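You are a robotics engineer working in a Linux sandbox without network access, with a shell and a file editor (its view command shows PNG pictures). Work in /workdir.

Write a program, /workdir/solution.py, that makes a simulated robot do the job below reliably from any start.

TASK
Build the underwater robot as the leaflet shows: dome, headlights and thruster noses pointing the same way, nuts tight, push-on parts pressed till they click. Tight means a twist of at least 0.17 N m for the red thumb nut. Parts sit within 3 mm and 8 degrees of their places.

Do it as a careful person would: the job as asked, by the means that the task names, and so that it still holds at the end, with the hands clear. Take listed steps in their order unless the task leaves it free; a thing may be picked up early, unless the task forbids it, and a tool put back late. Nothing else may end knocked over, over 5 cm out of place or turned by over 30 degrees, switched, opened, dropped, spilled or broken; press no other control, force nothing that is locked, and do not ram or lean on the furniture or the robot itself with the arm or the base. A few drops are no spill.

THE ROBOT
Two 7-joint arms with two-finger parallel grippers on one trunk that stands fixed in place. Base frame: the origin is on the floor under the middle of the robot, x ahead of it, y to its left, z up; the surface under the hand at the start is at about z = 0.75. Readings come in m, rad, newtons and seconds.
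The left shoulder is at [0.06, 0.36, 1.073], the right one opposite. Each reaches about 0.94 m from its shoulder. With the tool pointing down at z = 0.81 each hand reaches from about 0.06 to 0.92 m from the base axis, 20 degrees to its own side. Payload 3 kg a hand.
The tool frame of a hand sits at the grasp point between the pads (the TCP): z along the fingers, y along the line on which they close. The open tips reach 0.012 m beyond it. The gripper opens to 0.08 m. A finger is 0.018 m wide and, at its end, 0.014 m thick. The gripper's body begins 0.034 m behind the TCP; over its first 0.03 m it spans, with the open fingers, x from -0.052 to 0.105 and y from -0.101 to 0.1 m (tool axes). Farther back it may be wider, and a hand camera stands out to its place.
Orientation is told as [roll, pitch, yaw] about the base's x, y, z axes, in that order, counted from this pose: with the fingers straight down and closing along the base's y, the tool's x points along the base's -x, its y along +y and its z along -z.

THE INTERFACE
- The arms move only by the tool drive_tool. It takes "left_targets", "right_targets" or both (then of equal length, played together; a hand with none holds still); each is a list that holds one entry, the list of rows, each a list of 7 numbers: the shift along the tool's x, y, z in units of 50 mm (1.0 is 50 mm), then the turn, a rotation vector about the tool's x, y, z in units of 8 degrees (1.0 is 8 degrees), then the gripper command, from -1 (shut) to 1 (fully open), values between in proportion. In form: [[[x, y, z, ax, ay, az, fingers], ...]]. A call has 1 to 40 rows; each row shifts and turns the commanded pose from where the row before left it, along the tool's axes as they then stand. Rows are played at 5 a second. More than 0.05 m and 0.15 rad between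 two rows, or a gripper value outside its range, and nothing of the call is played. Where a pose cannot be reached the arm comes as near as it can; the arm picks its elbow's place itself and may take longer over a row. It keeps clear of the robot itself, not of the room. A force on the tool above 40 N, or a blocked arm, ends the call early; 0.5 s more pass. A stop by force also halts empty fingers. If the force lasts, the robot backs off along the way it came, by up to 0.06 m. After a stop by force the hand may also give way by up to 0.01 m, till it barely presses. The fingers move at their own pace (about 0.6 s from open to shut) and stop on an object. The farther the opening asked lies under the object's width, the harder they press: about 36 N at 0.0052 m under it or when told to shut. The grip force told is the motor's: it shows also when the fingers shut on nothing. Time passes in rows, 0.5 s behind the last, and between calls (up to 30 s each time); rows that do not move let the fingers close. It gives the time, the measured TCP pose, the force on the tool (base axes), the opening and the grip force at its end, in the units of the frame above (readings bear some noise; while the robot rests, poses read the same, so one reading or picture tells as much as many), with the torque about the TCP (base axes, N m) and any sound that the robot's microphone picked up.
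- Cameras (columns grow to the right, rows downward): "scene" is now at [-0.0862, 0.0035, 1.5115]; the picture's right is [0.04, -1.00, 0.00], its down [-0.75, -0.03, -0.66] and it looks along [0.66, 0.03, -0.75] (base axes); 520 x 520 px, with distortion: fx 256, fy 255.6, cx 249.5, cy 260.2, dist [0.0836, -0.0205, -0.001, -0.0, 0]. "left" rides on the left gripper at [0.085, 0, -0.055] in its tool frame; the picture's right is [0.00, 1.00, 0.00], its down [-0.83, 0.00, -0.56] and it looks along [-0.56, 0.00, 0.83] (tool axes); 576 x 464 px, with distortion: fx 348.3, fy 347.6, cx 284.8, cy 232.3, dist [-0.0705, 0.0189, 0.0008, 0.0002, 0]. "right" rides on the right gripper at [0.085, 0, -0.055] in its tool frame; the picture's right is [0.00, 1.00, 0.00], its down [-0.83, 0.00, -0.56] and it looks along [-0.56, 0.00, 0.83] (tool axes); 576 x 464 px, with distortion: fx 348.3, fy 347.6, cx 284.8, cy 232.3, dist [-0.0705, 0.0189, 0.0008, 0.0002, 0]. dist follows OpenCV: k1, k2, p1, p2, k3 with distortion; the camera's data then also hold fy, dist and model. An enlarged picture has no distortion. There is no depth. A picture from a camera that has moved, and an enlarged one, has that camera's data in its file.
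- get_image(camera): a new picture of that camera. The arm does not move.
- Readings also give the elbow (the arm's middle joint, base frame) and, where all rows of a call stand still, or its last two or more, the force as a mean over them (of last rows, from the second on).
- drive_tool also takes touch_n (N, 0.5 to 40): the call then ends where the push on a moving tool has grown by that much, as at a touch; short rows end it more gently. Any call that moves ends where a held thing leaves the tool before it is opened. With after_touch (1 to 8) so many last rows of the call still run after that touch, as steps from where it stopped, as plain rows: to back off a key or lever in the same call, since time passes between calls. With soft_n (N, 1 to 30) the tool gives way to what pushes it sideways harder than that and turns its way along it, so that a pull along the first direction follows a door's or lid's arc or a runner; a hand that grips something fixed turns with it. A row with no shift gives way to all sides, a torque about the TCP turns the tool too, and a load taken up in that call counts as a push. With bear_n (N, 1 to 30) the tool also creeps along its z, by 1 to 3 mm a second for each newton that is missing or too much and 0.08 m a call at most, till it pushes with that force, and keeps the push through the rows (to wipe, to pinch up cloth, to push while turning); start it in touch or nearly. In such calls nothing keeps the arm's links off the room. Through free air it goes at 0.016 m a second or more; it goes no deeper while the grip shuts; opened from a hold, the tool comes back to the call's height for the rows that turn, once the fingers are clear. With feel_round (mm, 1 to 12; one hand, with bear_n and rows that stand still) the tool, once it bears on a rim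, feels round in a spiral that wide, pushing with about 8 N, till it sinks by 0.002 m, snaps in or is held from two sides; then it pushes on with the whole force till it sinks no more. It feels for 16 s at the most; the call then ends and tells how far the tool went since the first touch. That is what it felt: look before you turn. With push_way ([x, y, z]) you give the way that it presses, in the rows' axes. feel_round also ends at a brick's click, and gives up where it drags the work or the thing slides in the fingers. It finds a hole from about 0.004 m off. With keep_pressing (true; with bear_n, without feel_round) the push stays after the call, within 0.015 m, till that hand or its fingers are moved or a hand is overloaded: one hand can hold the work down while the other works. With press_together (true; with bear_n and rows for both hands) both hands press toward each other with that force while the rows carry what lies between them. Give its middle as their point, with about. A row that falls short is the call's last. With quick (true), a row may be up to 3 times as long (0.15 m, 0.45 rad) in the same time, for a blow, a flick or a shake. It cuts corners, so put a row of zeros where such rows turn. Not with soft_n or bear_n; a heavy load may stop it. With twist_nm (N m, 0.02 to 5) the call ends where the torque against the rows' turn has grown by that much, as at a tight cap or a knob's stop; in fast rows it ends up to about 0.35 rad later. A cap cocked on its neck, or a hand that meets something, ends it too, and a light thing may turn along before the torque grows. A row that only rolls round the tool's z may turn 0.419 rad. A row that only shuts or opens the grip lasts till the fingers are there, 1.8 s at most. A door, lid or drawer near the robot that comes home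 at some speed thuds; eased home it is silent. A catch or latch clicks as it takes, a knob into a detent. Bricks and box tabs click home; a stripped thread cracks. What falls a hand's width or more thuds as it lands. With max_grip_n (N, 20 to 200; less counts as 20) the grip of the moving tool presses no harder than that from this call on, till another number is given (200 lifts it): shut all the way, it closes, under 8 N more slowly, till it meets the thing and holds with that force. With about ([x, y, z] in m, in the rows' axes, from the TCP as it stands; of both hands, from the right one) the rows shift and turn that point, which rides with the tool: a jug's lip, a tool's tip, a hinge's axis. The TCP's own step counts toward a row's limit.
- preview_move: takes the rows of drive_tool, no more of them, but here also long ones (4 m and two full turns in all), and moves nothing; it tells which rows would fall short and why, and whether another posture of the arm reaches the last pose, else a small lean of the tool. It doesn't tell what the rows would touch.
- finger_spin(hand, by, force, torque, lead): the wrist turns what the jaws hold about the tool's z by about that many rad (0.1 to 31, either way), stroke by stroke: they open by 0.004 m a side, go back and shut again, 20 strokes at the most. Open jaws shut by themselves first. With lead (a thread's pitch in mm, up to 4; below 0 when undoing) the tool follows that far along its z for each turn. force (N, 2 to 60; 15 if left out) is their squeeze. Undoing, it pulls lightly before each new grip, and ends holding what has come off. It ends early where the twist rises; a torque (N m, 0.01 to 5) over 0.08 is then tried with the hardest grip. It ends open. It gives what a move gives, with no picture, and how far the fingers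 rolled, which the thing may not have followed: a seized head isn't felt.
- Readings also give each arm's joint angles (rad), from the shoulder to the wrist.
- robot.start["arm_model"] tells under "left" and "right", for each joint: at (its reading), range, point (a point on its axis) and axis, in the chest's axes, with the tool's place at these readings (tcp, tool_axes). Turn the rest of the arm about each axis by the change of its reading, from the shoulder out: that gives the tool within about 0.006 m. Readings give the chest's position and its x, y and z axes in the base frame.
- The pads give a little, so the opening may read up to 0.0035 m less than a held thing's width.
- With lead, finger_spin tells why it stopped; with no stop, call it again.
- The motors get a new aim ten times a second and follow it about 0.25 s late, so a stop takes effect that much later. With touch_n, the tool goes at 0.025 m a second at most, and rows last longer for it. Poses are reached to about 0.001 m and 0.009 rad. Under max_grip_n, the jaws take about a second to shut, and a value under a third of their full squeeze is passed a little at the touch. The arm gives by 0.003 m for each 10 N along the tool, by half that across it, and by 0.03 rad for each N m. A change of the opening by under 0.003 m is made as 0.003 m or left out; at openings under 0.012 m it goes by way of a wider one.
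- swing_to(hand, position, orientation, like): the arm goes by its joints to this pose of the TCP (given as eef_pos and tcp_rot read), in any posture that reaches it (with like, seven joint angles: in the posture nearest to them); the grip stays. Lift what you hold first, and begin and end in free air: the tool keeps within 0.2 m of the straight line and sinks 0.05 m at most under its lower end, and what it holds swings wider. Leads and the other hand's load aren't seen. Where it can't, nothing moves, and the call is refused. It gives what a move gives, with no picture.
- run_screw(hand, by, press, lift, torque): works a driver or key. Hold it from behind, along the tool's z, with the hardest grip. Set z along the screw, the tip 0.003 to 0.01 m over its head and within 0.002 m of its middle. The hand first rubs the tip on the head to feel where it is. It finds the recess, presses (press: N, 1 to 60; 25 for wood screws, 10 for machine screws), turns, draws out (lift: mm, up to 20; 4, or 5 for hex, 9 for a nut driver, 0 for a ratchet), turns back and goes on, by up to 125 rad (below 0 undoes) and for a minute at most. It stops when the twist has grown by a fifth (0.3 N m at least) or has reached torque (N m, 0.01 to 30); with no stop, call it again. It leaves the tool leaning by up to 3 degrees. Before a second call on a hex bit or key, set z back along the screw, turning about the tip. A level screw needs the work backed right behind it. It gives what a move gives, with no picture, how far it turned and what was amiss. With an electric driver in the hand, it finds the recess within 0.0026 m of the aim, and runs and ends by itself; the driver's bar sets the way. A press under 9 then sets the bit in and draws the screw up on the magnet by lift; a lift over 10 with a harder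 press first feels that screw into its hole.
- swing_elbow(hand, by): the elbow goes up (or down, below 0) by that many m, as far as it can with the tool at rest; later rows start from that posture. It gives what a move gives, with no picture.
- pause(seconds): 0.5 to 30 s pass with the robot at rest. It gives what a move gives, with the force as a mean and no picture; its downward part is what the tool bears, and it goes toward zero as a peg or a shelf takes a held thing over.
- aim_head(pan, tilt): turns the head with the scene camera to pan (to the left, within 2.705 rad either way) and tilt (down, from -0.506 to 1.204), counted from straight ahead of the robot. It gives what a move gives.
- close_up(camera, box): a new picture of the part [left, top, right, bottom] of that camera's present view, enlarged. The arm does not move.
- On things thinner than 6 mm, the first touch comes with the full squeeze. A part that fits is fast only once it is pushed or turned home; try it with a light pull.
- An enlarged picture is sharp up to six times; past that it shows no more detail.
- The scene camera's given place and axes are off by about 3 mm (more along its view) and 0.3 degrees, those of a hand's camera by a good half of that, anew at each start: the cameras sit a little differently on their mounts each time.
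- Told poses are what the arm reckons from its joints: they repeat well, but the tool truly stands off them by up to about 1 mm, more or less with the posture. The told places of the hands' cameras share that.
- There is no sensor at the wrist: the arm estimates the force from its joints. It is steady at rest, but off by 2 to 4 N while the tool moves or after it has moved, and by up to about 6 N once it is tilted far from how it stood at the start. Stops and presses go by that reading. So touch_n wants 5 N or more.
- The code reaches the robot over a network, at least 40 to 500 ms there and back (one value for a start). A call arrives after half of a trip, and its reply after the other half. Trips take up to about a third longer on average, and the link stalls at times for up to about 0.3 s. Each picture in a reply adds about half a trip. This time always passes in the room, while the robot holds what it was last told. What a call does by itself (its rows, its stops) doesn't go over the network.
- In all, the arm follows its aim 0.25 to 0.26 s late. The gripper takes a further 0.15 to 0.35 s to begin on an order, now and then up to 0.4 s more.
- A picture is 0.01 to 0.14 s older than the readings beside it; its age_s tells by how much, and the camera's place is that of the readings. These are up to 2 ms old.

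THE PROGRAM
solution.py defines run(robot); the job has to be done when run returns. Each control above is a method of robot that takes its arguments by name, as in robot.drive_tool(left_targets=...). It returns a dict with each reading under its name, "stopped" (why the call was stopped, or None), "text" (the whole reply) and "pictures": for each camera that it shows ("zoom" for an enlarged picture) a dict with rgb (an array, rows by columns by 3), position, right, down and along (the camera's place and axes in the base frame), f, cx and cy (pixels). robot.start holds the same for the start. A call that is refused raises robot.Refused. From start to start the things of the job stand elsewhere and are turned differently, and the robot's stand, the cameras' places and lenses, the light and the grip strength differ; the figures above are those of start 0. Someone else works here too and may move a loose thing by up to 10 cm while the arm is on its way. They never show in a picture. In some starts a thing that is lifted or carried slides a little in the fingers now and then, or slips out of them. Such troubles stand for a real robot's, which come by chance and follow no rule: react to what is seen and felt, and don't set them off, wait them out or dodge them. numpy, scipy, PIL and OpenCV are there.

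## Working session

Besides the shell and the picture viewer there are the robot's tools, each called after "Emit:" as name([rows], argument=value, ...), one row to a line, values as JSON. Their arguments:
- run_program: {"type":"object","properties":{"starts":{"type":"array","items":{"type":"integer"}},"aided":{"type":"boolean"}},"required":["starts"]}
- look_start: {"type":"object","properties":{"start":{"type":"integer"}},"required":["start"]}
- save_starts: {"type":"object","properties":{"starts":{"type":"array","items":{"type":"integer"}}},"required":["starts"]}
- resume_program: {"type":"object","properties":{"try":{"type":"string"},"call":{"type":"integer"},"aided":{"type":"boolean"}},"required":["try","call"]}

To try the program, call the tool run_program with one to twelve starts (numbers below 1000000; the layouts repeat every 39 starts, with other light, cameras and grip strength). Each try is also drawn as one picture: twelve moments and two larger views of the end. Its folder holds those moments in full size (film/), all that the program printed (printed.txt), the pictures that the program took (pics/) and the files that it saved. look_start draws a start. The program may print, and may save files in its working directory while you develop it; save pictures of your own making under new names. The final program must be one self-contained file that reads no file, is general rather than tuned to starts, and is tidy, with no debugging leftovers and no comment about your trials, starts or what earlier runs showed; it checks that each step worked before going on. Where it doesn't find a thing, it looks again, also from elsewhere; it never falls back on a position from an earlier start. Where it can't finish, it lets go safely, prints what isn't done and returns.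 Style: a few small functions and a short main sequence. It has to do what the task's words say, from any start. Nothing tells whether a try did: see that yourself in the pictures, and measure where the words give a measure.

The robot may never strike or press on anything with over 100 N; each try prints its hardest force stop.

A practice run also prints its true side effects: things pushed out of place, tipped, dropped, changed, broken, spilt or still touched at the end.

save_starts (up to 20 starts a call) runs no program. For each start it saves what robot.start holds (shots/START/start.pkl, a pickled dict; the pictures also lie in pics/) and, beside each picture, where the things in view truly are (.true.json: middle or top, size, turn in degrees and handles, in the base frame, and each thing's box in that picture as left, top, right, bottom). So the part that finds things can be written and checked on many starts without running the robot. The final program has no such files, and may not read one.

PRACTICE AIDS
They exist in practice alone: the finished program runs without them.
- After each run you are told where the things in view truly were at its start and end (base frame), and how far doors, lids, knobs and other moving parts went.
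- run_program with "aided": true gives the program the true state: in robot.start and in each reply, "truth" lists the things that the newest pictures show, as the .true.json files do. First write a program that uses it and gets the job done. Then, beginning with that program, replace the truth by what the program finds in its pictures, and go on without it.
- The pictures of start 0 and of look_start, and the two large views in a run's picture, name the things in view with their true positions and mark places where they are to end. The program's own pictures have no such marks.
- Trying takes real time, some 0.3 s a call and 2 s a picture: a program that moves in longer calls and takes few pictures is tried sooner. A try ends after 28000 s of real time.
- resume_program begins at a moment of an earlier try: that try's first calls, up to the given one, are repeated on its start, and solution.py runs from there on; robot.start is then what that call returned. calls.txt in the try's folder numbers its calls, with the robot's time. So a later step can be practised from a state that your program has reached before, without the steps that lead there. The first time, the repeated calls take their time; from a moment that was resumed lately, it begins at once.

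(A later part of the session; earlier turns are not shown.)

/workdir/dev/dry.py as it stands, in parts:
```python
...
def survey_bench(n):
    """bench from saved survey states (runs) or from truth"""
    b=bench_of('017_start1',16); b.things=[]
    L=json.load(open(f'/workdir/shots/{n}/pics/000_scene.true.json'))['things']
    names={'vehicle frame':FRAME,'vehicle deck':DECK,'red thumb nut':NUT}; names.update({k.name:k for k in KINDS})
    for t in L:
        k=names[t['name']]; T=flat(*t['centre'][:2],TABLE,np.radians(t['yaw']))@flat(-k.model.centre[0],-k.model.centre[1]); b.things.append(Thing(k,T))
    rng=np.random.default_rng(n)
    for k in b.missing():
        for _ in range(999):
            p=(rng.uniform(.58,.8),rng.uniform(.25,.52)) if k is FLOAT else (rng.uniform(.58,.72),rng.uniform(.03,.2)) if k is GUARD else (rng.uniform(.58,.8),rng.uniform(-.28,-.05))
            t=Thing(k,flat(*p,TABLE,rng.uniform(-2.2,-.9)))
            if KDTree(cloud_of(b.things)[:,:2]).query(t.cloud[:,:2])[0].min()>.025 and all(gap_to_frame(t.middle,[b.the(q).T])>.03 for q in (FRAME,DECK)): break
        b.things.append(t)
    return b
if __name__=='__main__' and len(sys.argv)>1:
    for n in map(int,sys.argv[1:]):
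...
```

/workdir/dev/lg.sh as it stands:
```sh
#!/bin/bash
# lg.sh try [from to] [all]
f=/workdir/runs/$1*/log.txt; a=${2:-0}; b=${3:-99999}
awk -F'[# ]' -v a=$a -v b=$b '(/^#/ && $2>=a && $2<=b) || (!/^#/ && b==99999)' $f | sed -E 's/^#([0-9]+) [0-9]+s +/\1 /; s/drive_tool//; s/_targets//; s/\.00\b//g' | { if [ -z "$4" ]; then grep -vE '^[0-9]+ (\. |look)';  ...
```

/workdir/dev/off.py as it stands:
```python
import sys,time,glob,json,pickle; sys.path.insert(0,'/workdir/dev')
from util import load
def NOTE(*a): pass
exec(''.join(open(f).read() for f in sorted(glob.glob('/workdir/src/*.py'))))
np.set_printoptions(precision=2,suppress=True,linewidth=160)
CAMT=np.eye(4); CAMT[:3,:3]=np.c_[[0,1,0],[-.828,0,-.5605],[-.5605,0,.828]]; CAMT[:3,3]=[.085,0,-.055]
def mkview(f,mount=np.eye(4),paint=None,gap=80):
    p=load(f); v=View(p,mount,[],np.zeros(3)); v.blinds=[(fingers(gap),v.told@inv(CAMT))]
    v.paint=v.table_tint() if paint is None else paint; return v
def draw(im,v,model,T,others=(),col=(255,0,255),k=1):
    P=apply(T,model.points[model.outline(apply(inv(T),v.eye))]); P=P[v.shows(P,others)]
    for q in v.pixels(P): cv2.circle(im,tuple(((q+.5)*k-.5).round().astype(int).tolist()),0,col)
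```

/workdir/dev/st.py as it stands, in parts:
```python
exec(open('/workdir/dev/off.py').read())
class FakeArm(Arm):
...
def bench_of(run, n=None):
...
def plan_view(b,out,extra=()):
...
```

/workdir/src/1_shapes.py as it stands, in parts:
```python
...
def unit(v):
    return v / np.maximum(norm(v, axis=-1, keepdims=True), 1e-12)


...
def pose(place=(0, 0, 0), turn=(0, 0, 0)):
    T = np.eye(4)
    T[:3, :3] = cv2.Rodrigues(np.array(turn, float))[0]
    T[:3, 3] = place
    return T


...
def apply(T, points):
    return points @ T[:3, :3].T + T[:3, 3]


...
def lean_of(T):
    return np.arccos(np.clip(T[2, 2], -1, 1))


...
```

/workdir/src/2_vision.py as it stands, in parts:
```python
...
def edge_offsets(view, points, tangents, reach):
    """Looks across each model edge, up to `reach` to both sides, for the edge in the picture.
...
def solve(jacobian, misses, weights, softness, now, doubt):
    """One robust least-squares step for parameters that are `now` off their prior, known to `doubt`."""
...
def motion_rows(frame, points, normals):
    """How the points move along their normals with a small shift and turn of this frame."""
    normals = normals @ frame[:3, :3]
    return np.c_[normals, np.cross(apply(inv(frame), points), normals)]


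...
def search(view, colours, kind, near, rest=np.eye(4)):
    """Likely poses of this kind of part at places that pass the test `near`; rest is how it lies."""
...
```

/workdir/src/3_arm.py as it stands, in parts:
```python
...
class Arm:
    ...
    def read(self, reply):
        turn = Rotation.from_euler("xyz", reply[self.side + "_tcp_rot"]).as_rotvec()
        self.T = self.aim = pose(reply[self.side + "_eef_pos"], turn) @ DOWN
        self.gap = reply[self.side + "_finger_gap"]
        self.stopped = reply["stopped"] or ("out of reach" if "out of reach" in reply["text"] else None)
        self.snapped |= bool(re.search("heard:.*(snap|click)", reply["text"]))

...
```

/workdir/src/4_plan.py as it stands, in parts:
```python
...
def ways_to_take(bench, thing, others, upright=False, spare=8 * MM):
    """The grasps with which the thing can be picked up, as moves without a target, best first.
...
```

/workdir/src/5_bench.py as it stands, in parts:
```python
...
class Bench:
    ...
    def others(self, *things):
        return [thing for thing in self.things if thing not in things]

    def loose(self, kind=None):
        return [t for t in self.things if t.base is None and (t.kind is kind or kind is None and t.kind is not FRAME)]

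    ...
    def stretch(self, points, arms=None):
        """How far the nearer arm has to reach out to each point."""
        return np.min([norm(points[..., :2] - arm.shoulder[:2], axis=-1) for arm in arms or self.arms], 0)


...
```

View /tmp/a.png

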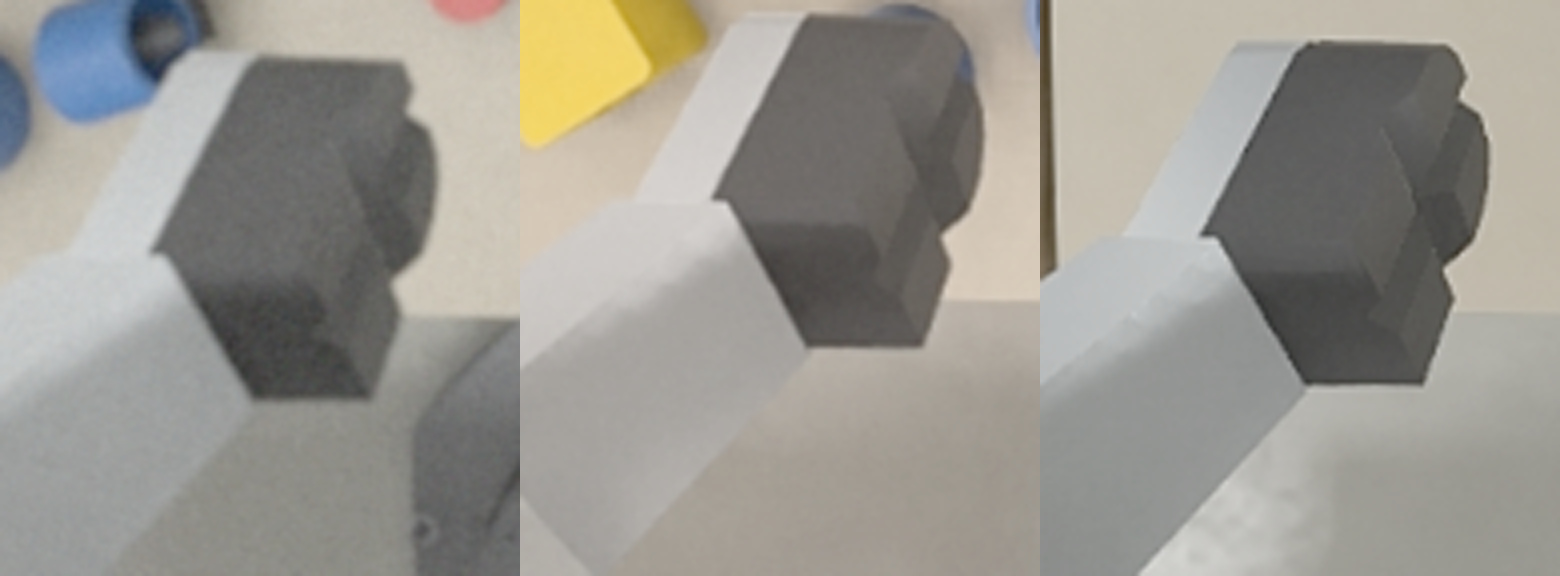

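```bash
cd /workdir; cat > dev/pad.py <<'E'
exec(open('/workdir/dev/off.py').read())
from scipy.optimize import least_squares
import re,os
def pad_lines(g,gap):
    xf,xb,yo,zt,zb,yo2,zb2=g
    L=[]
    for s in (1,-1):
        h=gap/2
        L+=[([xf,s*(h+3),zt],[xf,s*(h+yo-2),zt]),([xf,s*(h+yo),zt-3],[xf,s*(h+yo),zb+2]),
            ([xf-3,s*(h+yo2),zb2],[xb+2,s*(h+yo2),zb2]),([xb,s*(h+yo2-1),zb2],[xb,s*(h+2),zb2])]
    return np.array(L)*MM
def fit(v,tool,g,gap,x=None):
    L=pad_lines(g,gap); sh=np.linspace(0,1,10)[:,None]
    P=apply(tool,(L[:,:1]+(L[:,1:]-L[:,:1])*sh).reshape(-1,3)); t=np.repeat(unit(L[:,1]-L[:,0]),10,0)@tool[:3,:3].T
    x=np.zeros(6); doubt=np.r_[1.7*MM,1.7*MM,3*MM,[.003]*3]
    for r in np.array([6,5,4,3,2,1.5,1,.7,.5])*MM:
        v.T=v.told@pose(x[:3],x[3:]); m,n,c=edge_offsets(v,P,t,r)
        x+=solve(-motion_rows(v.T,P,n),m,c*4,max(.5*r,.2*MM),x,doubt)
    v.T=v.told@pose(x[:3],x[3:]); m,n,c=edge_offsets(v,P,t,r)
    Q=apply(inv(v.T),P-m[:,None]*unit(n)/norm(n,axis=1)[:,None]*0-m[:,None]*n/(n*n).sum(1)[:,None])
    return x,m,c,unit(Q),P
def pics():
    out=[]
    for d in sorted(glob.glob('/workdir/shots/*')):
        for s in ('left','right'): out.append((d+s,f'{d}/pics/000_{s}.png',80.0))
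    for d in sorted(glob.glob('/workdir/runs/020_*')):
        n=d.split('start')[1]
        lines=open(d+'/log.txt').read().split('\n'); gaps=[float(re.search(r'gap ([\d.-]+)',lines[i-1])[1]) for i,l in enumerate(lines) if re.match(r'#\d+ \d+s    look',l)]
        fs=sorted(glob.glob(d+'/pics/*.png'),key=lambda f:int(os.path.basename(f).split('_')[0]))[3:]
        assert len(fs)==len(gaps),(len(fs),len(gaps))
        for f,g in list(zip(fs,gaps))[:70:2]: out.append((f'/workdir/shots/{n}'+f.split('_')[-1][:-4],f,g))
    return out
if __name__=='__main__':
    g=np.array([9,-9,11,11,-8,11,-8.]); P=pics(); print(len(P))
    views=[mkview(f,paint=np.zeros(3)) for _,f,_ in P]; cams=sorted({c for c,_,_ in P})
    for it in range(3):
        obs=[];X=[]
        for (c,f,gap),v in zip(P,views):
            x,m,cl,rays,_=fit(v,v.told@inv(CAMT),g,gap); ok=(cl>.8)&(abs(m)<(.8 if it==0 else .4)*MM)
            if ok.mean()>.7: obs.append((cams.index(c),gap,ok,rays)); X.append(x)
        print('used',len(obs),'mean mount',np.mean(X,0)/MM,np.std(X,0)/MM)
        def res(p):
            r=[]
            for ci,gap,ok,rays in obs:
                x=p[7+6*ci:13+6*ci]*MM; T=CAMT@pose(x[:3],x[3:]); L=apply(inv(T),pad_lines(p[:7],gap))
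                n=unit(np.cross(L[:,0],L[:,1])); r.append(((np.repeat(n,10,0)*rays).sum(1)*100/.3)*ok)
            return np.r_[np.concatenate(r),(p[7:].reshape(-1,6)/[1.7,1.7,3,3,3,3]).ravel(),(p[0]+p[1])/.1]
        from scipy.sparse import lil_matrix
        S=lil_matrix((len(obs)*80+6*len(cams)+1,7+6*len(cams)),dtype=int); S[:,:7]=1
        for k,o in enumerate(obs): S[80*k:80*k+80,7+6*o[0]:13+6*o[0]]=1
        for k in range(6*len(cams)): S[80*len(obs)+k,7+k]=1
        p=np.r_[g,np.zeros(6*len(cams))]
        from scipy.optimize._numdiff import approx_derivative,group_columns
        grp=group_columns(S)
        for _ in range(4):
            J=approx_derivative(res,p,method='2-point',abs_step=1e-4,sparsity=(S,grp)).tocsr(); r=res(p); H=(J.T@J).toarray(); p=p-np.linalg.solve(H,J.T@r)
        g=p[:7]; M=p[7:].reshape(-1,6)
        print('geom',g,'sd',np.sqrt(np.diag(inv(H)))[:7],'rms mm',np.sqrt((res(p)[:80*len(obs)]**2).mean())*.3,'mounts',M.mean(0),M.std(0))
    for c,m in zip(cams,M):
        if c.split('/')[-1].rstrip('lefright') in('0','4','5','14','15','17'): print(c[15:],m)
E
time python3 dev/pad.py
```

```text
229
used 32 mean mount [  0.75  -3.98 -13.02   0.67   0.27   0.08] [0.98 2.36 4.12 0.55 0.37 0.72]
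geom [ 8.73e+00 -8.72e+00  8.65e+00  9.99e+00 -3.35e+09  8.16e+00 -5.45e+00] sd [1.48e-01 1.48e-01 8.82e-02 6.91e-01 9.52e+08 5.12e-02 6.84e-01] rms mm 0.3654321918218776 mounts [ 0.19  0.08  0.16 -0.09 -0.11  0.9 ] [0.66 0.88 1.26 2.21 1.07 2.99]
used 114 mean mount [ 0.69 -0.36  0.19 -0.27  0.25 -0.07] [0.98 1.1  1.49 0.33 0.42 0.62]
geom [nan nan nan nan nan nan nan] sd [nan nan nan nan nan nan nan] rms mm nan mounts [nan nan nan nan nan nan] [nan nan nan nan nan nan]
used 0 mean mount nan nan/workdir/dev/pad.py:20: RuntimeWarning: invalid value encountered in divide
  Q=apply(inv(v.T),P-m[:,None]*unit(n)/norm(n,axis=1)[:,None]*0-m[:,None]*n/(n*n).sum(1)[:,None])
numpy/_core/fromnumeric.py:3860: RuntimeWarning: Mean of empty slice.
  return _methods._mean(a, axis=axis, dtype=dtype,
numpy/_core/_methods.py:144: RuntimeWarning: invalid value encountered in scalar divide
  ret = ret.dtype.type(ret / rcount)
numpy/_core/_methods.py:222: RuntimeWarning: Degrees of freedom <= 0 for slice
  ret = _var(a, axis=axis, dtype=dtype, out=out, ddof=ddof,
numpy/_core/_methods.py:180: RuntimeWarning: invalid value encountered in divide
  arrmean = um.true_divide(arrmean, div, out=arrmean,
numpy/_core/_methods.py:214: RuntimeWarning: invalid value encountered in scalar divide
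  ret = ret.dtype.type(ret / rcount)
Traceback (most recent call last):
  File "/workdir/dev/pad.py", line 56, in <module>
    J=approx_derivative(res,p,method='2-point',abs_step=1e-4,sparsity=(S,grp)).tocsr(); r=res(p); H=(J.T@J).toarray(); p=p-np.linalg.solve(H,J.T@r)
      ~~~~~~~~~~~~~~~~~^^^^^^^^^^^^^^^^^^^^^^^^^^^^^^^^^^^^^^^^^^^^^^^^^^^^^^^
  File "/workdir/dev/pad.py", line 47, in res
    return np.r_[np.concatenate(r),(p[7:].reshape(-1,6)/[1.7,1.7,3,3,3,3]).ravel(),(p[0]+p[1])/.1]
                 ~~~~~~~~~~~~~~^^^
ValueError: need at least one array to concatenate

real	0m48.916s
user	0m24.156s
sys	0m22.240s
```

```bash
cd /workdir; export OMP_NUM_THREADS=1 OPENBLAS_NUM_THREADS=1; sed -i 's/\[xf,s\*(h+yo),zb+2\]/[xf,s*(h+yo),zb2+2]/; s/g=np.array(\[9,-9,11,11,-8,11,-8.\])/g=np.array([8.7,-8.7,8.6,10,0,8.2,-5.5])/; s/(p\[0\]+p\[1\])\/.1\]/(p[0]+p[1])\/.1,p[4]]/; s/6\*len(cams)+1,7/6*len(cams)+2,7/' dev/pad.py; time python3 dev/pad.py
```

```text
229
used 204 mean mount [ 0.67  0.23  0.25 -0.11  0.22 -0.04] [1.07 1.3  1.75 0.39 0.5  0.6 ]
geom [ 8.42 -8.38  9.2  10.35  0.    7.94 -5.05] sd [0.08 0.08 0.07 0.38 1.   0.02 0.37] rms mm 0.1362256562852228 mounts [ 0.25  0.41  0.87 -0.16 -0.09  0.07] [1.05 1.07 1.79 1.23 1.28 2.4 ]
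used 226 mean mount [ 0.68  0.06  1.09 -0.21  0.19 -0.2 ] [1.09 1.15 1.7  0.4  0.67 0.89]
geom [ 8.37 -8.35  9.32 10.17  0.    7.97 -5.15] sd [0.06 0.06 0.02 0.37 1.   0.02 0.37] rms mm 0.07113626919502489 mounts [ 0.22  0.32  0.68 -0.13  0.01 -0.34] [1.08 0.97 1.79 1.1  0.92 1.49]
used 227 mean mount [ 0.68  0.09  0.89 -0.05  0.19 -0.15] [1.09 1.15 1.7  0.43 0.68 1.07]
geom [ 8.37 -8.34  9.32 10.15  0.    7.97 -5.14] sd [0.06 0.06 0.02 0.37 1.   0.02 0.37] rms mm 0.06831190747527294 mounts [ 0.22  0.32  0.69 -0.13  0.02 -0.39] [1.08 0.97 1.79 1.22 0.91 1.57]
0left [-0.27  0.2   3.01  2.78  0.97 -2.6 ]
0right [ 0.39  1.04 -0.5   1.64  0.52  0.94]
14left [ 0.98 -0.47  0.65  3.96  0.15 -0.87]
14right [ 0.97  1.05 -0.22 -2.71 -0.43  1.99]
15left [ 0.72 -0.22  2.41  1.06 -0.31 -0.92]
15right [ 1.17  0.86  1.36 -2.24 -1.03  2.6 ]
17left [-0.78  1.2   2.68 -1.54 -1.77 -0.76]
17right [ 0.9  -1.17  2.84 -0.45  2.87  0.43]
4left [0.78 0.42 0.76 0.6  0.17 0.56]
4right [-0.5   0.02 -3.41 -0.08 -0.11 -1.4 ]
5left [-0.78  0.38 -2.99 -3.11 -0.03 -3.67]
5right [ 3.02 -2.14  1.    1.04  0.83 -0.24]
real	0m56.447s
user	0m37.451s
sys	0m15.321s
```

```bash
cd /workdir; export OMP_NUM_THREADS=1 OPENBLAS_NUM_THREADS=1; sed -i 's/g=np.array(\[8.7,-8.7,8.6,10,0,8.2,-5.5\])/g=np.array([8.4,-8.4,9.3,10.1,0,8,-5.1])/; s/(p\[0\]+p\[1\])\/.1,/(p[0]+p[1])\/5,/; s/range(3):/range(2):/; s/\[1.7,1.7,3,3,3,3\]/[1.1,1.1,1.9,3,3,3]/' dev/pad.py; time python3 dev/pad.py
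```

```text
229
used 227 mean mount [ 0.68  0.12  0.91  0.04  0.19 -0.13] [1.09 1.14 1.7  0.43 0.68 1.08]
geom [ 9.03 -7.69  9.32  9.77  0.    7.97 -5.52] sd [0.22 0.23 0.02 0.27 1.   0.02 0.27] rms mm 0.07257456986174779 mounts [ 0.21  0.    0.01 -0.06  0.05 -0.4 ] [1.04 0.93 1.78 1.37 1.14 1.55]
used 227 mean mount [ 0.68 -0.22  0.22  0.05  0.19 -0.13] [1.09 1.15 1.7  0.43 0.68 1.08]
geom [ 9.03 -7.69  9.32  9.77  0.    7.96 -5.52] sd [0.22 0.23 0.02 0.27 1.   0.02 0.27] rms mm 0.0682153079355336 mounts [ 0.21  0.    0.01 -0.06  0.04 -0.39] [1.03 0.94 1.78 1.39 1.13 1.53]
0left [-0.26 -0.12  2.33  2.91  0.88 -2.51]
0right [ 0.39  0.71 -1.17  1.58  0.54  0.89]
14left [ 0.97 -0.77 -0.04  4.25  0.23 -0.94]
14right [ 0.97  0.72 -0.9  -2.73 -0.42  2.04]
15left [ 0.72 -0.52  1.73  1.35 -0.24 -0.89]
15right [ 1.16  0.52  0.69 -2.35 -0.91  2.62]
17left [-0.77  0.86  2.01 -1.57 -1.86 -0.71]
17right [ 0.88 -1.45  2.13  0.13  3.08  0.32]
4left [0.76 0.09 0.08 0.68 0.28 0.52]
4right [-0.49 -0.31 -4.09 -0.16 -0.23 -1.3 ]
5left [-0.76  0.03 -3.65 -3.37 -0.13 -3.58]
5right [ 3.   -2.4   0.29  1.81  0.99 -0.29]
real	0m31.518s
user	0m28.057s
sys	0m2.319s
```

```bash
cd /workdir; grep -n -A3 'finger_spin' runs/020_start15/calls.txt | head -30 | cut -c1-400; for s in 0 5 17; do W=300 dev/lg.sh 020_start$s 0 9999 all | grep -B1 -A2 -E 'finger_spin|insert thumb nut off' | grep -vE '^--|fit |seen' | sed -E "s/\{'hand.*1.0\}//" ; done | cut -c1-230
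```

```text
343:343 750.1 s finger_spin
344-344 751.4 s drive_tool
345:345 814.9 s finger_spin
346-346 816.5 s drive_tool
347:347 818.6 s finger_spin
348-348 819.8 s drive_tool
349:349 821.9 s finger_spin
350-350 823.1 s drive_tool
351:351 825.2 s finger_spin
352-352 826.4 s drive_tool
353:353 828.5 s finger_spin
354-354 829.6 s drive_tool
355-355 856.1 s drive_tool
356-356 857.0 s swing_to
497 .  {'right': 10, 'touch_n': 8} [668.80 90 853.90] [0.23 1.32 60.79] gap 23 F [-0.30 -1.10 0.90] q [0.47 0.96 0.26 1.18 -0.25 1.06 -0.31] STOP row 8 (right hand): the force on the tool changed by as much as was asked stops so f
497 insert thumb nut off [0.31 -0.41 5.38]
498 . finger_spin  [668.60 90.80 851.80] [-0.97 -0.40 -70.02] gap 36.40 F [1 -1.20 0.60] q [0.74 0.95 -0.16 1.18 0.15 1.04 1.79]  stops so far: 1, the hardest at 40 N | fingers rolled: 17.977 | strokes: 7
498 spun 2.51 851.80
499 .  {'right': 2} [668.60 90.80 851.80] [-0.52 -0.23 -70.07] gap 23 F [0.60 -4 1.10] q [0.74 0.94 -0.16 1.20 0.15 1.02 1.79]  stops so far: 1, the hardest at 40 N
500 . finger_spin  [668.90 90.50 849.50] [-0.11 0.69 -70.02] gap 36.10 F [2 0.80 1.60] q [0.74 0.94 -0.16 1.22 0.17 1 1.78]  stops so far: 1, the hardest at 40 N | fingers rolled: 15.708 | strokes: 6
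500 spun 0.01 849.50
501 .  {'right': 1} [668.80 90.70 849.50] [0.11 -0.29 -70.07] gap 23 F [4.50 -0.80 2.50] q [0.75 0.94 -0.17 1.22 0.15 1 1.79]  stops so far: 1, the hardest at 40 N
502 . finger_spin  [669.20 90.40 849.20] [-0.11 0 32.72] gap 37 F [-0.20 0.50 0.40] q [0.55 0.94 0.13 1.22 -0.13 1 0.13] STOP t the wrist rose to the torque asked for stops so far: 1, the hardest at 40 N | fingers rolled: 5.149 | 
502 spun 0 849.20
503 .  {'right': 1} [669.10 90.40 849.20] [-0.11 0 32.72] gap 42 F [-0.20 0.20 0.50] q [0.55 0.94 0.13 1.22 -0.13 1 0.13]  stops so far: 1, the hardest at 40 N
541 .  {'left': 10, 'touch_n': 8} [569.50 89.40 857.40] [-0.23 1.38 -59.30] gap 23 F [-1.10 1.10 2.60] q [2.50 -1.01 -1.90 2.02 -1.14 1.10 0.14] STOP row 7 (left hand): the force on the tool changed by as much as was asked stops s
541 insert thumb nut off [0 -0.87 5.70]
542 . finger_spin  [569.10 90.10 855.90] [0 -0.92 100.50] gap 37 F [2.30 1.40 1] q [2.45 -1.18 -1.79 2.01 -1.30 1.23 -3.30]  stops so far: 1, the hardest at 40 N | fingers rolled: 19.199 | strokes: 7
542 spun 2.64 855.90
543 .  {'left': 2} [569.20 89.50 853.90] [0.17 -0.23 100.38] gap 23 F [-5.30 3.20 8.40] q [2.44 -1.19 -1.79 2.02 -1.30 1.22 -3.30]  stops so far: 1, the hardest at 40 N
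544 . finger_spin  [568.90 91 852.30] [-0.29 -0.52 99.81] gap 36.10 F [0.90 1.60 0.40] q [2.44 -1.19 -1.80 2.02 -1.31 1.22 -3.31]  stops so far: 1, the hardest at 40 N | fingers rolled: 15.708 | strokes: 6
544 spun 0.14 852.30
545 .  {'left': 1} [569.90 89.50 850.70] [0.40 -0.06 99.81] gap 23 F [-3.10 2.10 3.90] q [2.44 -1.20 -1.80 2.01 -1.31 1.22 -3.32]  stops so far: 1, the hardest at 40 N
546 . finger_spin  [570.20 91 851.10] [0 -0.40 -175.21] gap 36.40 F [0.10 0.30 -0.60] q [2.47 -1.09 -1.86 2.02 -1.22 1.13 -1.86]  stops so far: 1, the hardest at 40 N | fingers rolled: 9.006 | strokes: 7
546 spun 0 851.10
547 .  {'left': 1} [570.30 90.90 849.90] [0 0 -175.10] gap 23 F [-1 2.80 3.20] q [2.47 -1.09 -1.87 2.02 -1.22 1.12 -1.85]  stops so far: 1, the hardest at 40 N
548 . finger_spin  [568.70 91.20 851.10] [0 0.80 -123.19] gap 37 F [-1.20 1.60 -0.10] q [2.50 -1 -1.92 2.04 -1.16 1.06 -0.96] STOP t the wrist rose to the torque asked for stops so far: 1, the hardest at 40 N | fingers rolled: 6.4
548 spun 0 851.10
549 .  {'left': 1} [568.70 91.20 851.10] [0 0.69 -123.19] gap 42 F [-1.20 1.60 -0.20] q [2.50 -1 -1.92 2.04 -1.16 1.06 -0.96]  stops so far: 1, the hardest at 40 N
514 .  {'right': 10, 'touch_n': 8} [705.90 48.70 854] [0.40 1.32 63.43] gap 23.20 F [-1.80 -0.30 1.90] q [0.40 0.99 0.27 1.12 -0.26 1.09 -0.43] STOP row 9 (right hand): the force on the tool changed by as much as was asked 
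514 insert thumb nut off [0.85 0.06 5.92]
515 . finger_spin  [704.30 46.40 852.50] [-1.09 -0.80 -77.69] gap 36.20 F [0.50 1.80 -0.50] q [0.68 0.97 -0.18 1.15 0.16 1.06 1.85]  fingers rolled: 18.151 | strokes: 7
515 spun 3.03 852.50
516 .  {'right': 2} [704.80 47.10 854] [-0.40 0.11 -77.69] gap 23 F [-1.40 -0.80 -0.10] q [0.68 0.96 -0.18 1.16 0.17 1.04 1.84]  
517 . finger_spin  [704.50 47.20 852] [0.40 -0.34 -78.09] gap 36.20 F [-0.20 -0.30 1] q [0.69 0.95 -0.20 1.19 0.18 1.01 1.85]  fingers rolled: 15.708 | strokes: 6
517 spun 0.53 852
518 .  {'right': 1} [705.20 45.90 851.20] [0 0.34 -78.21] gap 23 F [-3.50 -2.20 0.90] q [0.69 0.96 -0.19 1.18 0.19 1.02 1.84]  
519 . finger_spin  [704.80 47.20 851] [0.17 0 101.81] gap 36.20 F [-1.30 -0.30 0.20] q [0.35 0.98 0.33 1.16 -0.31 1.05 -1.08] STOP t the wrist rose to the torque asked for fingers rolled: 4.102 | strokes: 4
519 spun 0 851
520 .  {'right': 1} [704.80 47.20 851] [0.17 0 101.81] gap 41.20 F [-1.40 -0.30 0.10] q [0.35 0.98 0.33 1.16 -0.31 1.05 -1.08]  
536 .  {'right': 9, 'touch_n': 8} [604.60 42.50 854.20] [0 0.80 122.96] gap 23 F [0 0.20 2.50] q [0.28 0.71 0.41 1.68 -0.38 0.83 -1.28] STOP row 8 (right hand): the force on the tool changed by as much as was asked 
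536 insert thumb nut off [0.16 0.55 4.90]
537 . finger_spin  [605.40 41.70 852.70] [0.11 -0.63 -87.61] gap 36.20 F [-0.20 0.50 1.60] q [0.85 0.68 -0.25 1.68 0.20 0.81 2.05]  fingers rolled: 19.373 | strokes: 7
537 spun 1.82 852.70
538 .  {'right': 1} [604.80 42.20 852.90] [0.11 -0.11 -87.61] gap 23 F [1.30 -0.80 0.90] q [0.85 0.68 -0.24 1.69 0.21 0.80 2.04]  
539 . finger_spin  [605 42.40 851.90] [0 -0.52 -88.12] gap 36.20 F [-0.70 -0.40 2] q [0.83 0.68 -0.22 1.68 0.18 0.81 2.07]  fingers rolled: 15.708 | strokes: 6
539 spun 0 851.90
540 .  {'right': 1} [605 42.10 851.90] [0 0 -88.12] gap 23 F [-0.70 -0.70 0.90] q [0.83 0.68 -0.22 1.69 0.19 0.80 2.06]  
541 . finger_spin  [605.80 41 851.80] [0.17 -0.11 -26.30] gap 36.20 F [-1 0 0.20] q [0.65 0.66 -0.02 1.70 0.01 0.78 1.09] STOP t the wrist rose to the torque asked for fingers rolled: 2.356 | strokes: 3
541 spun 0 851.80
542 .  {'right': 1} [605.80 41 851.80] [0.17 -0.11 -26.30] gap 41.20 F [-1 0 0.30] q [0.65 0.66 -0.02 1.70 0.01 0.78 1.09]  
345 .  {'right': 10, 'touch_n': 8} [668.20 87.10 853.60] [0 0.11 60.62] gap 23 F [-0.60 -0.70 0.40] q [0.49 0.93 0.21 1.23 -0.20 1 -0.33] STOP row 9 (right hand): the force on the tool changed by as much as was asked 
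345 insert thumb nut off [-0.31 -0.45 5.66]
346 . finger_spin  [668.80 88.90 851.60] [0.69 0.57 -69.90] gap 36.20 F [0 -0.60 0.10] q [0.75 0.92 -0.17 1.24 0.17 0.98 1.77]  fingers rolled: 17.977 | strokes: 7
346 spun 2.80 851.60
347 .  {'right': 2} [669.30 88.50 852.30] [0.17 0 -69.79] gap 23 F [-0.60 1.70 1.20] q [0.75 0.93 -0.17 1.23 0.16 1 1.78]  
348 . finger_spin  [669 88.80 851.10] [0 0.52 -70.82] gap 36.20 F [-0.50 -0.60 0.70] q [0.75 0.93 -0.17 1.23 0.17 1 1.79]  fingers rolled: 15.708 | strokes: 6
348 spun 0.30 851.10
349 .  {'right': 1} [669 88.30 848.80] [-0.06 0.11 -70.76] gap 23 F [0.80 -0.20 1.40] q [0.75 0.93 -0.17 1.22 0.16 1 1.79]  
350 . finger_spin  [669 88.50 848.20] [0 0.17 99.29] gap 37 F [-0.80 -0.50 1.30] q [0.41 0.96 0.33 1.22 -0.32 1.02 -0.95] STOP t the wrist rose to the torque asked for fingers rolled: 4.102 | strokes: 5
350 spun 0 848.20
351 .  {'right': 1} [669 88.50 848.30] [0 0.17 99.29] gap 41.90 F [-0.70 -0.60 1.40] q [0.41 0.96 0.33 1.22 -0.32 1.02 -0.95]  
369 .  {'left': 10, 'touch_n': 8} [570.60 87 855.40] [0 0.11 -59.70] gap 23.40 F [-1.60 -2 -1.90] q [0.23 0.43 0.26 2.11 -0.18 0.62 -0.42] STOP row 7 (left hand): the force on the tool changed by as much as was asked 
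369 insert thumb nut off [0.18 0.04 6.83]
370 . finger_spin  [568.70 87.50 851.70] [-0.69 -0.80 109.38] gap 37.10 F [0.60 -0.50 -1] q [-0.34 0.63 0.85 2.08 -0.73 0.76 -3.40]  fingers rolled: 19.024 | strokes: 7
370 spun 3.80 851.70
371 .  {'left': 2} [570 87.80 852.30] [0.29 0.11 109.49] gap 23 F [-5 1.90 -1.90] q [-0.36 0.64 0.87 2.08 -0.71 0.76 -3.42]  
372 . finger_spin  [569.30 87.50 848.60] [0.11 -0.52 109.43] gap 36.20 F [-0.30 -1.40 -0.20] q [-0.36 0.65 0.87 2.07 -0.74 0.77 -3.40]  fingers rolled: 15.708 | strokes: 6
372 spun 1.30 848.60
373 .  {'left': 1} [569.60 87.10 850.40] [-0.11 0.40 109.32] gap 23 F [-3.50 -0.10 -0.60] q [-0.37 0.65 0.88 2.08 -0.74 0.75 -3.40]  
374 . finger_spin  [568.90 87.60 850] [0 -0.11 -39.53] gap 37 F [0.50 0 0.20] q [0.26 0.43 0.23 2.12 -0.17 0.60 -0.08] STOP t the wrist rose to the torque asked for fingers rolled: 3.648 | strokes: 5
374 spun 0.72 850
375 .  {'left': 1} [568.90 87.70 850] [0 -0.11 -39.53] gap 41.90 F [0.50 -0.10 0.40] q [0.26 0.43 0.23 2.12 -0.17 0.60 -0.08]  
```

```bash
cd /workdir; dev/lg.sh 020_start4 115 135 | head -20; python3 - <<'E'
exec(open('/workdir/dev/st.py').read())
b=bench_of('020_start4'); plan_view(b,'/tmp/a.png')
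w=b.loose(WEIGHT)[0]; print(w.T[:3,3]/MM, b.stretch(w.middle), b.the(FRAME).T[:3,3]/MM)
for name,o in [('none',[]),('frame',[b.the(FRAME)]),('fixed',b.others(w,*b.loose())),('all',b.others(w))]:
    ways=ways_to_take(b,w,o); print(name,len(ways),[(x.arm.side,round(x.cost,1),round(np.degrees(lean_of(x.grasp.T@DOWN)))) for x in ways[:5]])
E
```

```text
115 seen frame [639.85 40.30 750] moved [0.14 0.21 0] 0.07 score 0.86
115 > prepare
115 > install ballast weight[22 45]
115 > take ballast weight@[774.31 -93.64 750]0 right cost 1.3 tilt 0 w 24 to [684.88 18.36 764] lean 0
118 seen thruster [776.59 -166.86 750] moved [0.74 -3.46 -0] -1.84 score 0.74
118 seen beacon [721.27 -134.42 750] moved [1.23 -2.77 -0] 0 score 0.95
118 seen ballast weight [775.12 -95.15 750] moved [0.81 -1.51 0] -0 score 0.90
121 > insert ballast weight@[775.12 -95.15 750]0 frame@[639.85 40.30 750]-89.92
124 fit frame moved [-0.24 0.05 0.10] [-0 0 0.11] share 0.83
124 fit ballast weight moved [-0.04 -0.16 -0.05] [-0 -0 0] share 0.98
124 fit ballast weight moved [0.04 -0.17 0.09] [0.34 -1.27 0] share 0.98
127 insert ballast weight off [-0.11 -0.80 -0.06]
132 fit frame moved [-0.23 -0.03 -0.03] [-0 0 -0.03] share 0.82
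132 fit ballast weight moved [-0.56 -0.79 0.49] [0.12 -0.60 -0.01] share 0.90
132 verify ballast weight [-0.56 -0.79 0.49] [0.12 -0.60 -0.01] 0.90
132 > install ballast weight[22 -45]
132 > move_aside ballast weight@[875.84 -8.30 750]0
132 TROUBLE there is no way to move the ballast weight
132 > install ballast weight[22 -45]
132 > move_aside ballast weight@[875.84 -8.30 750]0
[875.84  -8.3  750.  ] 0.8884957457110625 [639.87  40.77 750.07]
none 44 [('right', np.float64(3.5), 42), ('right', np.float64(3.8), 35), ('left', np.float64(4.3), 42), ('right', np.float64(4.7), 42), ('left', np.float64(4.7), 42)]
frame 0 []
fixed 0 []
all 0 []
```

View /tmp/a.png

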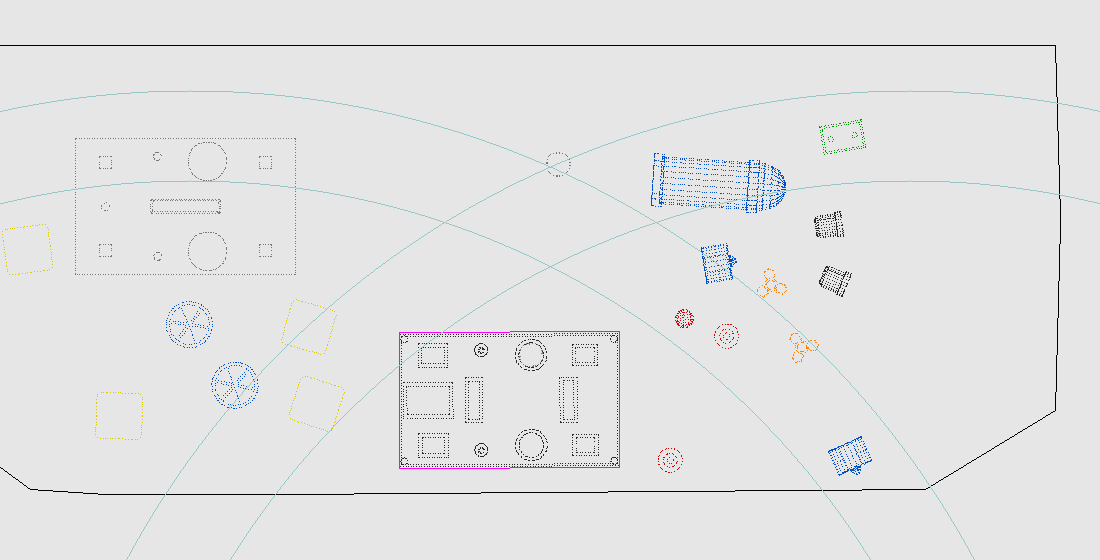

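```bash
cd /workdir; dev/lg.sh 020_start0 120 300 | grep -v ' fit ' | cut -c1-170| head -70; dev/lg.sh 020_start14 225 255 all | cut -c1-200 | head -30
```

```text
121 seen propeller guard [593.91 329.66 750] moved [-0.01 0.21 -0] 0.19 score 0.91
121 seen propeller guard [610.91 404.58 750] moved [0.91 -0.42 0] 0.04 score 0.90
121 > prepare
121 > move_aside ballast weight@[650.48 -37.26 750]0
121 > take ballast weight@[650.48 -37.26 750]0 right cost 1.3 tilt 0 w 24 to [595 -315 750] lean 0
126 seen ballast weight [650.08 -36.83 750] moved [-0.40 0.42 0] 0 score 0.94
129 > put_down ballast weight@[650.08 -36.83 750]0 right cost 1.3 tilt 0 w 24 to [595 -315 750] lean 0
130 TROUBLE the right arm was stopped on its way: stopped in row 4 (right hand): the held thing left the tool; the commanded pose is now the measured one
130 > overview
144 > prepare
144 > move_aside ballast weight@[647.51 -42.38 750]0
144 > take ballast weight@[647.51 -42.38 750]0 right cost 1.8 tilt 7 w 24 to [595 -315 750] lean 0
149 seen ballast weight [648.04 -42.77 750] moved [0.54 -0.39 0] 0 score 0.25
149 TROUBLE a ballast weight is not where it was
149 > overview
163 > prepare
163 > move_aside ballast weight@[647.67 -42.17 750]0
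163 > take ballast weight@[647.67 -42.17 750]0 right cost 1.8 tilt 14 w 24 to [595 -315 750] lean 0
168 seen ballast weight [648.17 -42.62 750] moved [0.50 -0.45 0] -0 score 0.31
168 TROUBLE a ballast weight is not where it was
168 > overview
182 > prepare
182 > move_aside ballast weight@[647.23 -42.20 750]0
182 > take ballast weight@[647.23 -42.20 750]0 right cost 1.6 tilt 0 w 24 to [595 -315 750] lean 0
187 seen ballast weight [647.86 -42.74 750] moved [0.63 -0.54 0] 0 score 0.91
190 > put_down ballast weight@[647.86 -42.74 750]0 right cost 1.6 tilt 0 w 24 to [595 -315 750] lean 0
199 seen ballast weight [595.62 -315.08 750] moved [0.62 -0.08 0] -0 score 0.90
199 > prepare
199 > bring_frame
199 > take frame@[755.47 60.63 750]-89.84 right cost 0.3 tilt 0 w 13 to [620 60 750] lean 0
202 seen frame [755.46 60.89 750] moved [-0.01 0.27 0] -0.08 score 0.77
211 seen frame [617.41 61.76 750] moved [-1.09 0.98 0] 0.40 score 0.72
211 > prepare
211 > install ballast weight[22 45]
211 > take ballast weight@[595.62 -315.08 750]0 right cost 1.1 tilt 0 w 24 to [662.59 40.14 764] lean 0
214 seen ballast weight [595.95 -314.72 750] moved [0.34 0.36 0] -0 score 0.94
217 > insert ballast weight@[595.95 -314.72 750]0 frame@[617.41 61.76 750]-89.53
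223 insert ballast weight off [0.37 -0.20 -0]
228 verify ballast weight [-0.39 -0.75 0.33] [0.35 -0.40 -0] 0.87
228 > install ballast weight[22 -45]
228 > move_aside ballast weight@[862.93 -30.35 750]-0
228 > move_aside pressure hull@[854.04 -118.44 750]-95.13
228 > move_aside thruster@[770.03 -104.37 750]80.11
228 > take thruster@[770.03 -104.37 750]80.11 left cost 2.1 tilt 21 w 26 to [774.41 116.60 750] lean 0
233 seen thruster [774.96 -104.99 750] moved [4.92 -0.62 -0] -178.41 score 0.89
233 seen thruster [711.65 -116.87 750] moved [3.09 -0.02 -0] 1.64 score 0.77
233 TROUBLE the thruster stands otherwise than it seemed
233 > install ballast weight[22 -45]
233 > move_aside ballast weight@[862.93 -30.35 750]-0
233 > move_aside pressure hull@[854.04 -118.44 750]-95.13
233 > move_aside thruster@[774.96 -104.99 750]-98.31
233 > take thruster@[774.96 -104.99 750]-98.31 left cost 2.8 tilt 21 w 26 to [775.50 123.41 750] lean 0
236 seen thruster [775.16 -105.06 750] moved [0.20 -0.07 -0] -0.39 score 0.91
236 seen thruster [711.69 -116.92 750] moved [0.04 -0.05 -0] 179.79 score 0.79
239 > put_down thruster@[775.16 -105.06 750]-98.70 left cost 2.8 tilt 21 w 26 to [775.50 123.41 750] lean 0
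248 seen thruster [774.67 123.38 750] moved [-0.83 -0.04 -0] 0.81 score 0.88
248 > install ballast weight[22 -45]
248 > move_aside ballast weight@[862.93 -30.35 750]-0
248 > move_aside pressure hull@[854.04 -118.44 750]-95.13
248 > take pressure hull@[854.04 -118.44 750]-95.13 right cost 6.3 tilt 26 w 47 to [827.89 -288.78 750] lean 0
253 seen pressure hull [854.37 -119.66 750] moved [0.33 -1.22 0] 0.03 score 0.88
256 > put_down pressure hull@[854.37 -119.66 750]-95.10 right cost 6.3 tilt 26 w 47 to [827.89 -288.78 750] lean 0
265 seen pressure hull [828.44 -288.49 750] moved [0.55 0.29 0] -0.09 score 0.90
265 > install ballast weight[22 -45]
265 > take ballast weight@[862.93 -30.35 750]-0 right cost 6.0 tilt 35 w 24 to [572.67 39.42 764.54] lean 0
268 seen ballast weight [862.93 -30.35 750] moved [0 0 0] 0 score 0
268 TROUBLE a ballast weight is not where it was
268 > overview
282 > install ballast weight[22 -45]
282 > take ballast weight@[865.12 -30.09 750]-0 right cost 6.9 tilt 35 w 24 to [572.67 39.42 764.54] lean 0
225 .  {'right': 3} [577.30 -14 808.70] [0.11 0 90.93] gap 25.40 F [-0.30 -0.90 -0.80] q [0.17 0.67 0.43 1.91 -0.43 0.66 -0.72]  
226 .  {'right': 1} [576 -13.30 838.40] [0.11 0 90.93] gap 25.40 F [-0.10 0.30 -1] q [0.15 0.61 0.46 1.93 -0.40 0.70 -0.74]  
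228 fit frame moved [-0.01 0.79 -0.01] [0 0 0.01] share 0.86
228 fit headlight moved [1.13 0.12 0.45] [-0.04 -0.34 0.09] share 0.87
228 verify headlight [1.13 0.12 0.45] [-0.04 -0.34 0.09] 0.87
228 > install thruster[-76 45]
228 > take thruster@[579.98 -222.74 750]-170.52 left cost 3.9 tilt 0 w 26 to [665 138.05 763.98] lean 0
229 .  {'right': 16} [428 -449.50 1078.50] [-0.11 -0.40 -0.11] gap 25.40 F [-0.20 1.20 -0.70] q [-0.41 -0.54 0.16 2.58 0.10 1.09 -0.32]  
230 . swing_to {'hand': 'right', 'position': [0.43, -0.45, 1.08], 'orientation': [0, 0, 0], 'like': [-0.1, -0.3, -0.1, 2.4, 0, 1.0, -0.2]} [429.50 -449.90 1080.30] [-0.11 0.17 -0.11] gap 25.
231 .  {'left': 21} [580.80 -223.80 852] [0.11 -0.11 -80.16] gap 33.90 F [1.30 1 0.80] q [0.68 1.07 0.29 1 -0.29 1.11 -0.45]  
233 seen thruster [589.57 -149.19 750] moved [2.18 -1.08 -0] -179.28 score 0.87
233 seen thruster [582.65 -223.35 750] moved [2.67 -0.61 -0] -1.42 score 0.91
234 .  {'left': 2} [582.70 -223.80 836.60] [0 -0.23 -82.10] gap 33.90 F [1 1.30 0.40] q [0.68 1.10 0.29 0.98 -0.29 1.10 -0.48]  
235 .  {'left': 1, 'touch_n': 8} [582.90 -223.90 801.40] [0 -0.11 -82.22] gap 33.90 F [1.10 1.30 0.20] q [0.69 1.17 0.29 0.94 -0.30 1.07 -0.49]  
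236 .  {'left': 1} [583 -223.90 801.50] [0 -0.11 -82.22] gap 25.40 F [1.50 1.20 0.90] q [0.69 1.17 0.29 0.94 -0.30 1.06 -0.48]  
236 > insert thruster@[582.65 -223.35 750]-171.95 frame@[620.60 61.70 749.98]-89.55
237 .  {'left': 33} [666.90 137.90 841.70] [0.17 0 0] gap 0 F [0.80 0.80 -0.30] q [0.34 0.60 0.02 1.84 -0.02 0.71 0.36] STOP row 33 (left hand): the held thing left the tool 
237 TROUBLE the left arm was stopped on its way: stopped in row 33 (left hand): the held thing left the tool; the commanded pose is now the measured one
237 > overview
238 .  {'left': 14} [428.80 449.80 1080.10] [0.11 -0.17 0] gap 0 F [0.20 0.60 -0.80] q [0 -0.55 -0.22 2.57 -0.13 1.10 -0.13]  
239 . swing_to {'hand': 'left', 'position': [0.43, 0.45, 1.08], 'orientation': [0, 0, 0], 'like': [0.1, -0.3, 0.1, 2.4, 0, 1.0, 0.2]} [430.10 449.70 1080.30] [0.11 -0.17 0] gap 0 F [0.80 0.5
240 .  {'right': 32} [700.60 -19.80 1077] [0.06 34.21 179.91] gap 79.60 F [-1.30 -0.10 -1.40] q [0.30 0.34 0.24 1.77 -0.67 0.60 -2.16]  
243 .  {'right': 9} [700.70 -240.20 1077.10] [-0.11 33.86 180.02] gap 79.60 F [-1.10 0.70 -1.60] q [-0.04 0.11 0.22 2.14 -0.36 0.34 -2.66]  
246 .  {'right': 32} [430.70 -450.20 1078.40] [0 0 -0.11] gap 79.60 F [0.70 0.80 -1.10] q [-0.50 -0.54 0.24 2.57 0.13 1.10 -0.35]  
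247 . swing_to {'hand': 'right', 'position': [0.43, -0.45, 1.08], 'orientation': [0, 0, 0], 'like': [-0.1, -0.3, -0.1, 2.4, 0, 1.0, -0.2]} [429.50 -450.20 1079.70] [0 0 -0.11] gap 79.60 F [0
248 .  {'left': 32} [700 169.80 1076.40] [0 33.69 180.02] gap 79.60 F [-0.20 -0.20 0.70] q [0.54 0.15 -0.25 2.07 -0.34 0.38 -2.56]  
251 .  {'left': 9} [700.60 379.80 1075.70] [0.11 34.26 179.79] gap 79.60 F [1.90 1.10 0.60] q [0.22 0.07 -0.25 2.20 0.12 0.27 -3.27]  
253 > overview
254 .  {'left': 32} [430.10 450.30 1079.60] [0 0 0.11] gap 79.60 F [1.50 0.40 0.40] q [-0.18 -0.52 -0.05 2.57 -0.03 1.10 -0.21]  
255 . swing_to {'hand': 'left', 'position': [0.43, 0.45, 1.08], 'orientation': [0, 0, 0], 'like': [0.1, -0.3, 0.1, 2.4, 0, 1.0, 0.2]} [430 450 1080.20] [0 0 0] gap 79.60 F [0.20 0.80 -0.30] 
```

```bash
cd /workdir; cat >> dev/st.py <<'E'
import os,re
def looks(run):
    """call number of each look -> (picture file, gap mm, side)"""
    d=f'/workdir/runs/{run}'; lines=open(d+'/log.txt').read().split('\n')
    L=[(int(l[1:].split()[0]),float(re.search(r'gap ([\d.-]+)',lines[i-1])[1]),l.split()[-1]) for i,l in enumerate(lines) if re.match(r'#\d+ \d+s    look',l)]
    fs=[f for f in sorted(glob.glob(d+'/pics/*.png'),key=lambda f:int(os.path.basename(f).split('_')[0])) if not os.path.basename(f).startswith('000_')]
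    assert len(fs)==len(L),(len(fs),len(L))
    return {n:(f,g,s) for (n,g,s),f in zip(L,fs)}
def view_at(run,n,b=None):
    b=b or bench_of(run,n); f,g,s=looks(run)[n]; a=next(a for a in b.arms if a.side==s)
    v=mkview(f,a.mount,a.paint,round(g)); v.file=f; v.gap=g*MM; v.tool=v.told@inv(CAMT); return v,b
PAL=np.array([(255,0,255),(200,220,240),(130,130,130),(0,0,0),(200,80,0),(0,160,0),(0,220,240),(0,130,255),(0,0,220),(255,255,255),(0,90,200)],np.uint8)
E
python3 - <<'E'
exec(open('/workdir/dev/st.py').read())
rows=[]
for run,n in [('020_start0',149),('020_start0',268),('020_start0',39),('020_start15',257)]:
    v,b=view_at(run,n); im=cv2.imread(v.file)
    for t in b.things: draw(im,v,t.model,t.T,b.others(t))
    rows.append(np.vstack([im,PAL[v.colours]]))
cv2.imwrite('/tmp/a.png',cv2.resize(np.hstack(rows),None,fx=.8,fy=.8,interpolation=cv2.INTER_AREA))
E
dev/lg.sh 020_start0 36 39; dev/lg.sh 020_start15 250 257;  dev/lg.sh 020_start5 350 353; dev/lg.sh 020_start0 285 305
```

```text
36 seen frame [753.87 60.95 750] moved [-0.85 1.87 -0] 0.13 score 0.68
36 > prepare
36 > move_aside thumb nut@[575 -15.20 750]-0
36 > take thumb nut@[575 -15.20 750]-0 right cost 0.0 tilt 0 w 24 to [580 -255 750] lean 0
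39 seen thumb nut [575 -15.20 750] moved [0 0 0] 0 score 0
39 seen thumb nut [583.03 -78.06 750] moved [0.87 -0.74 0] 0 score 0.88
39 TROUBLE a thumb nut is not where it was
39 > overview
254 fit frame moved [0.08 0.71 0.14] [-0 0 0.22] share 0.84
254 fit thruster moved [0.17 -0.57 1.45] [0.32 -0.14 -0.85] share 0.92
254 verify thruster [0.17 -0.57 1.45] [0.32 -0.14 -0.85] 0.92
254 > install pressure hull[12.05 0]
254 > move_aside pressure hull@[864.58 -155.71 750]-84.77
254 > take pressure hull@[864.58 -155.71 750]-84.77 right cost 2.9 tilt 26 w 47 to [818.75 -226.34 750] lean 0
257 seen pressure hull [864.58 -155.71 750] moved [0 0 0] 0 score 0
257 TROUBLE a pressure hull is not where it was
257 > overview
350 fit frame moved [0.07 0.69 0.35] [-0 -0 0.28] share 0.80
350 fit headlight moved [-0.16 -0.25 1.98] [0.03 -0.02 -0.70] share 0.90
350 verify headlight [-0.16 -0.25 1.98] [0.03 -0.02 -0.70] 0.90
350 > install headlight[76 -45]
350 > move_aside headlight@[804.88 -274.90 750]-101.63
350 > take headlight@[804.88 -274.90 750]-101.63 right cost 0.5 tilt 0 w 27 to [790.31 -358.48 750] lean 0
353 seen beacon [729.57 -253.45 750] moved [-1.15 1.36 -0] 0 score 0.07
353 seen thumb nut [749.11 -211.57 750] moved [1.82 -3.68 0] -0 score 0.79
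353 seen headlight [805.62 -278.36 750] moved [0.73 -3.45 0] -0.34 score 0.83
353 TROUBLE a beacon is not where it was
353 > overview
287 seen ballast weight [865.12 -30.09 750] moved [0 0 0] 0 score 0
287 TROUBLE a ballast weight is not where it was
287 > overview
301 > install ballast weight[22 -45]
301 > take ballast weight@[865.32 -29.73 750]0 right cost 6.5 tilt 35 w 24 to [572.67 39.42 764.54] lean 0
```

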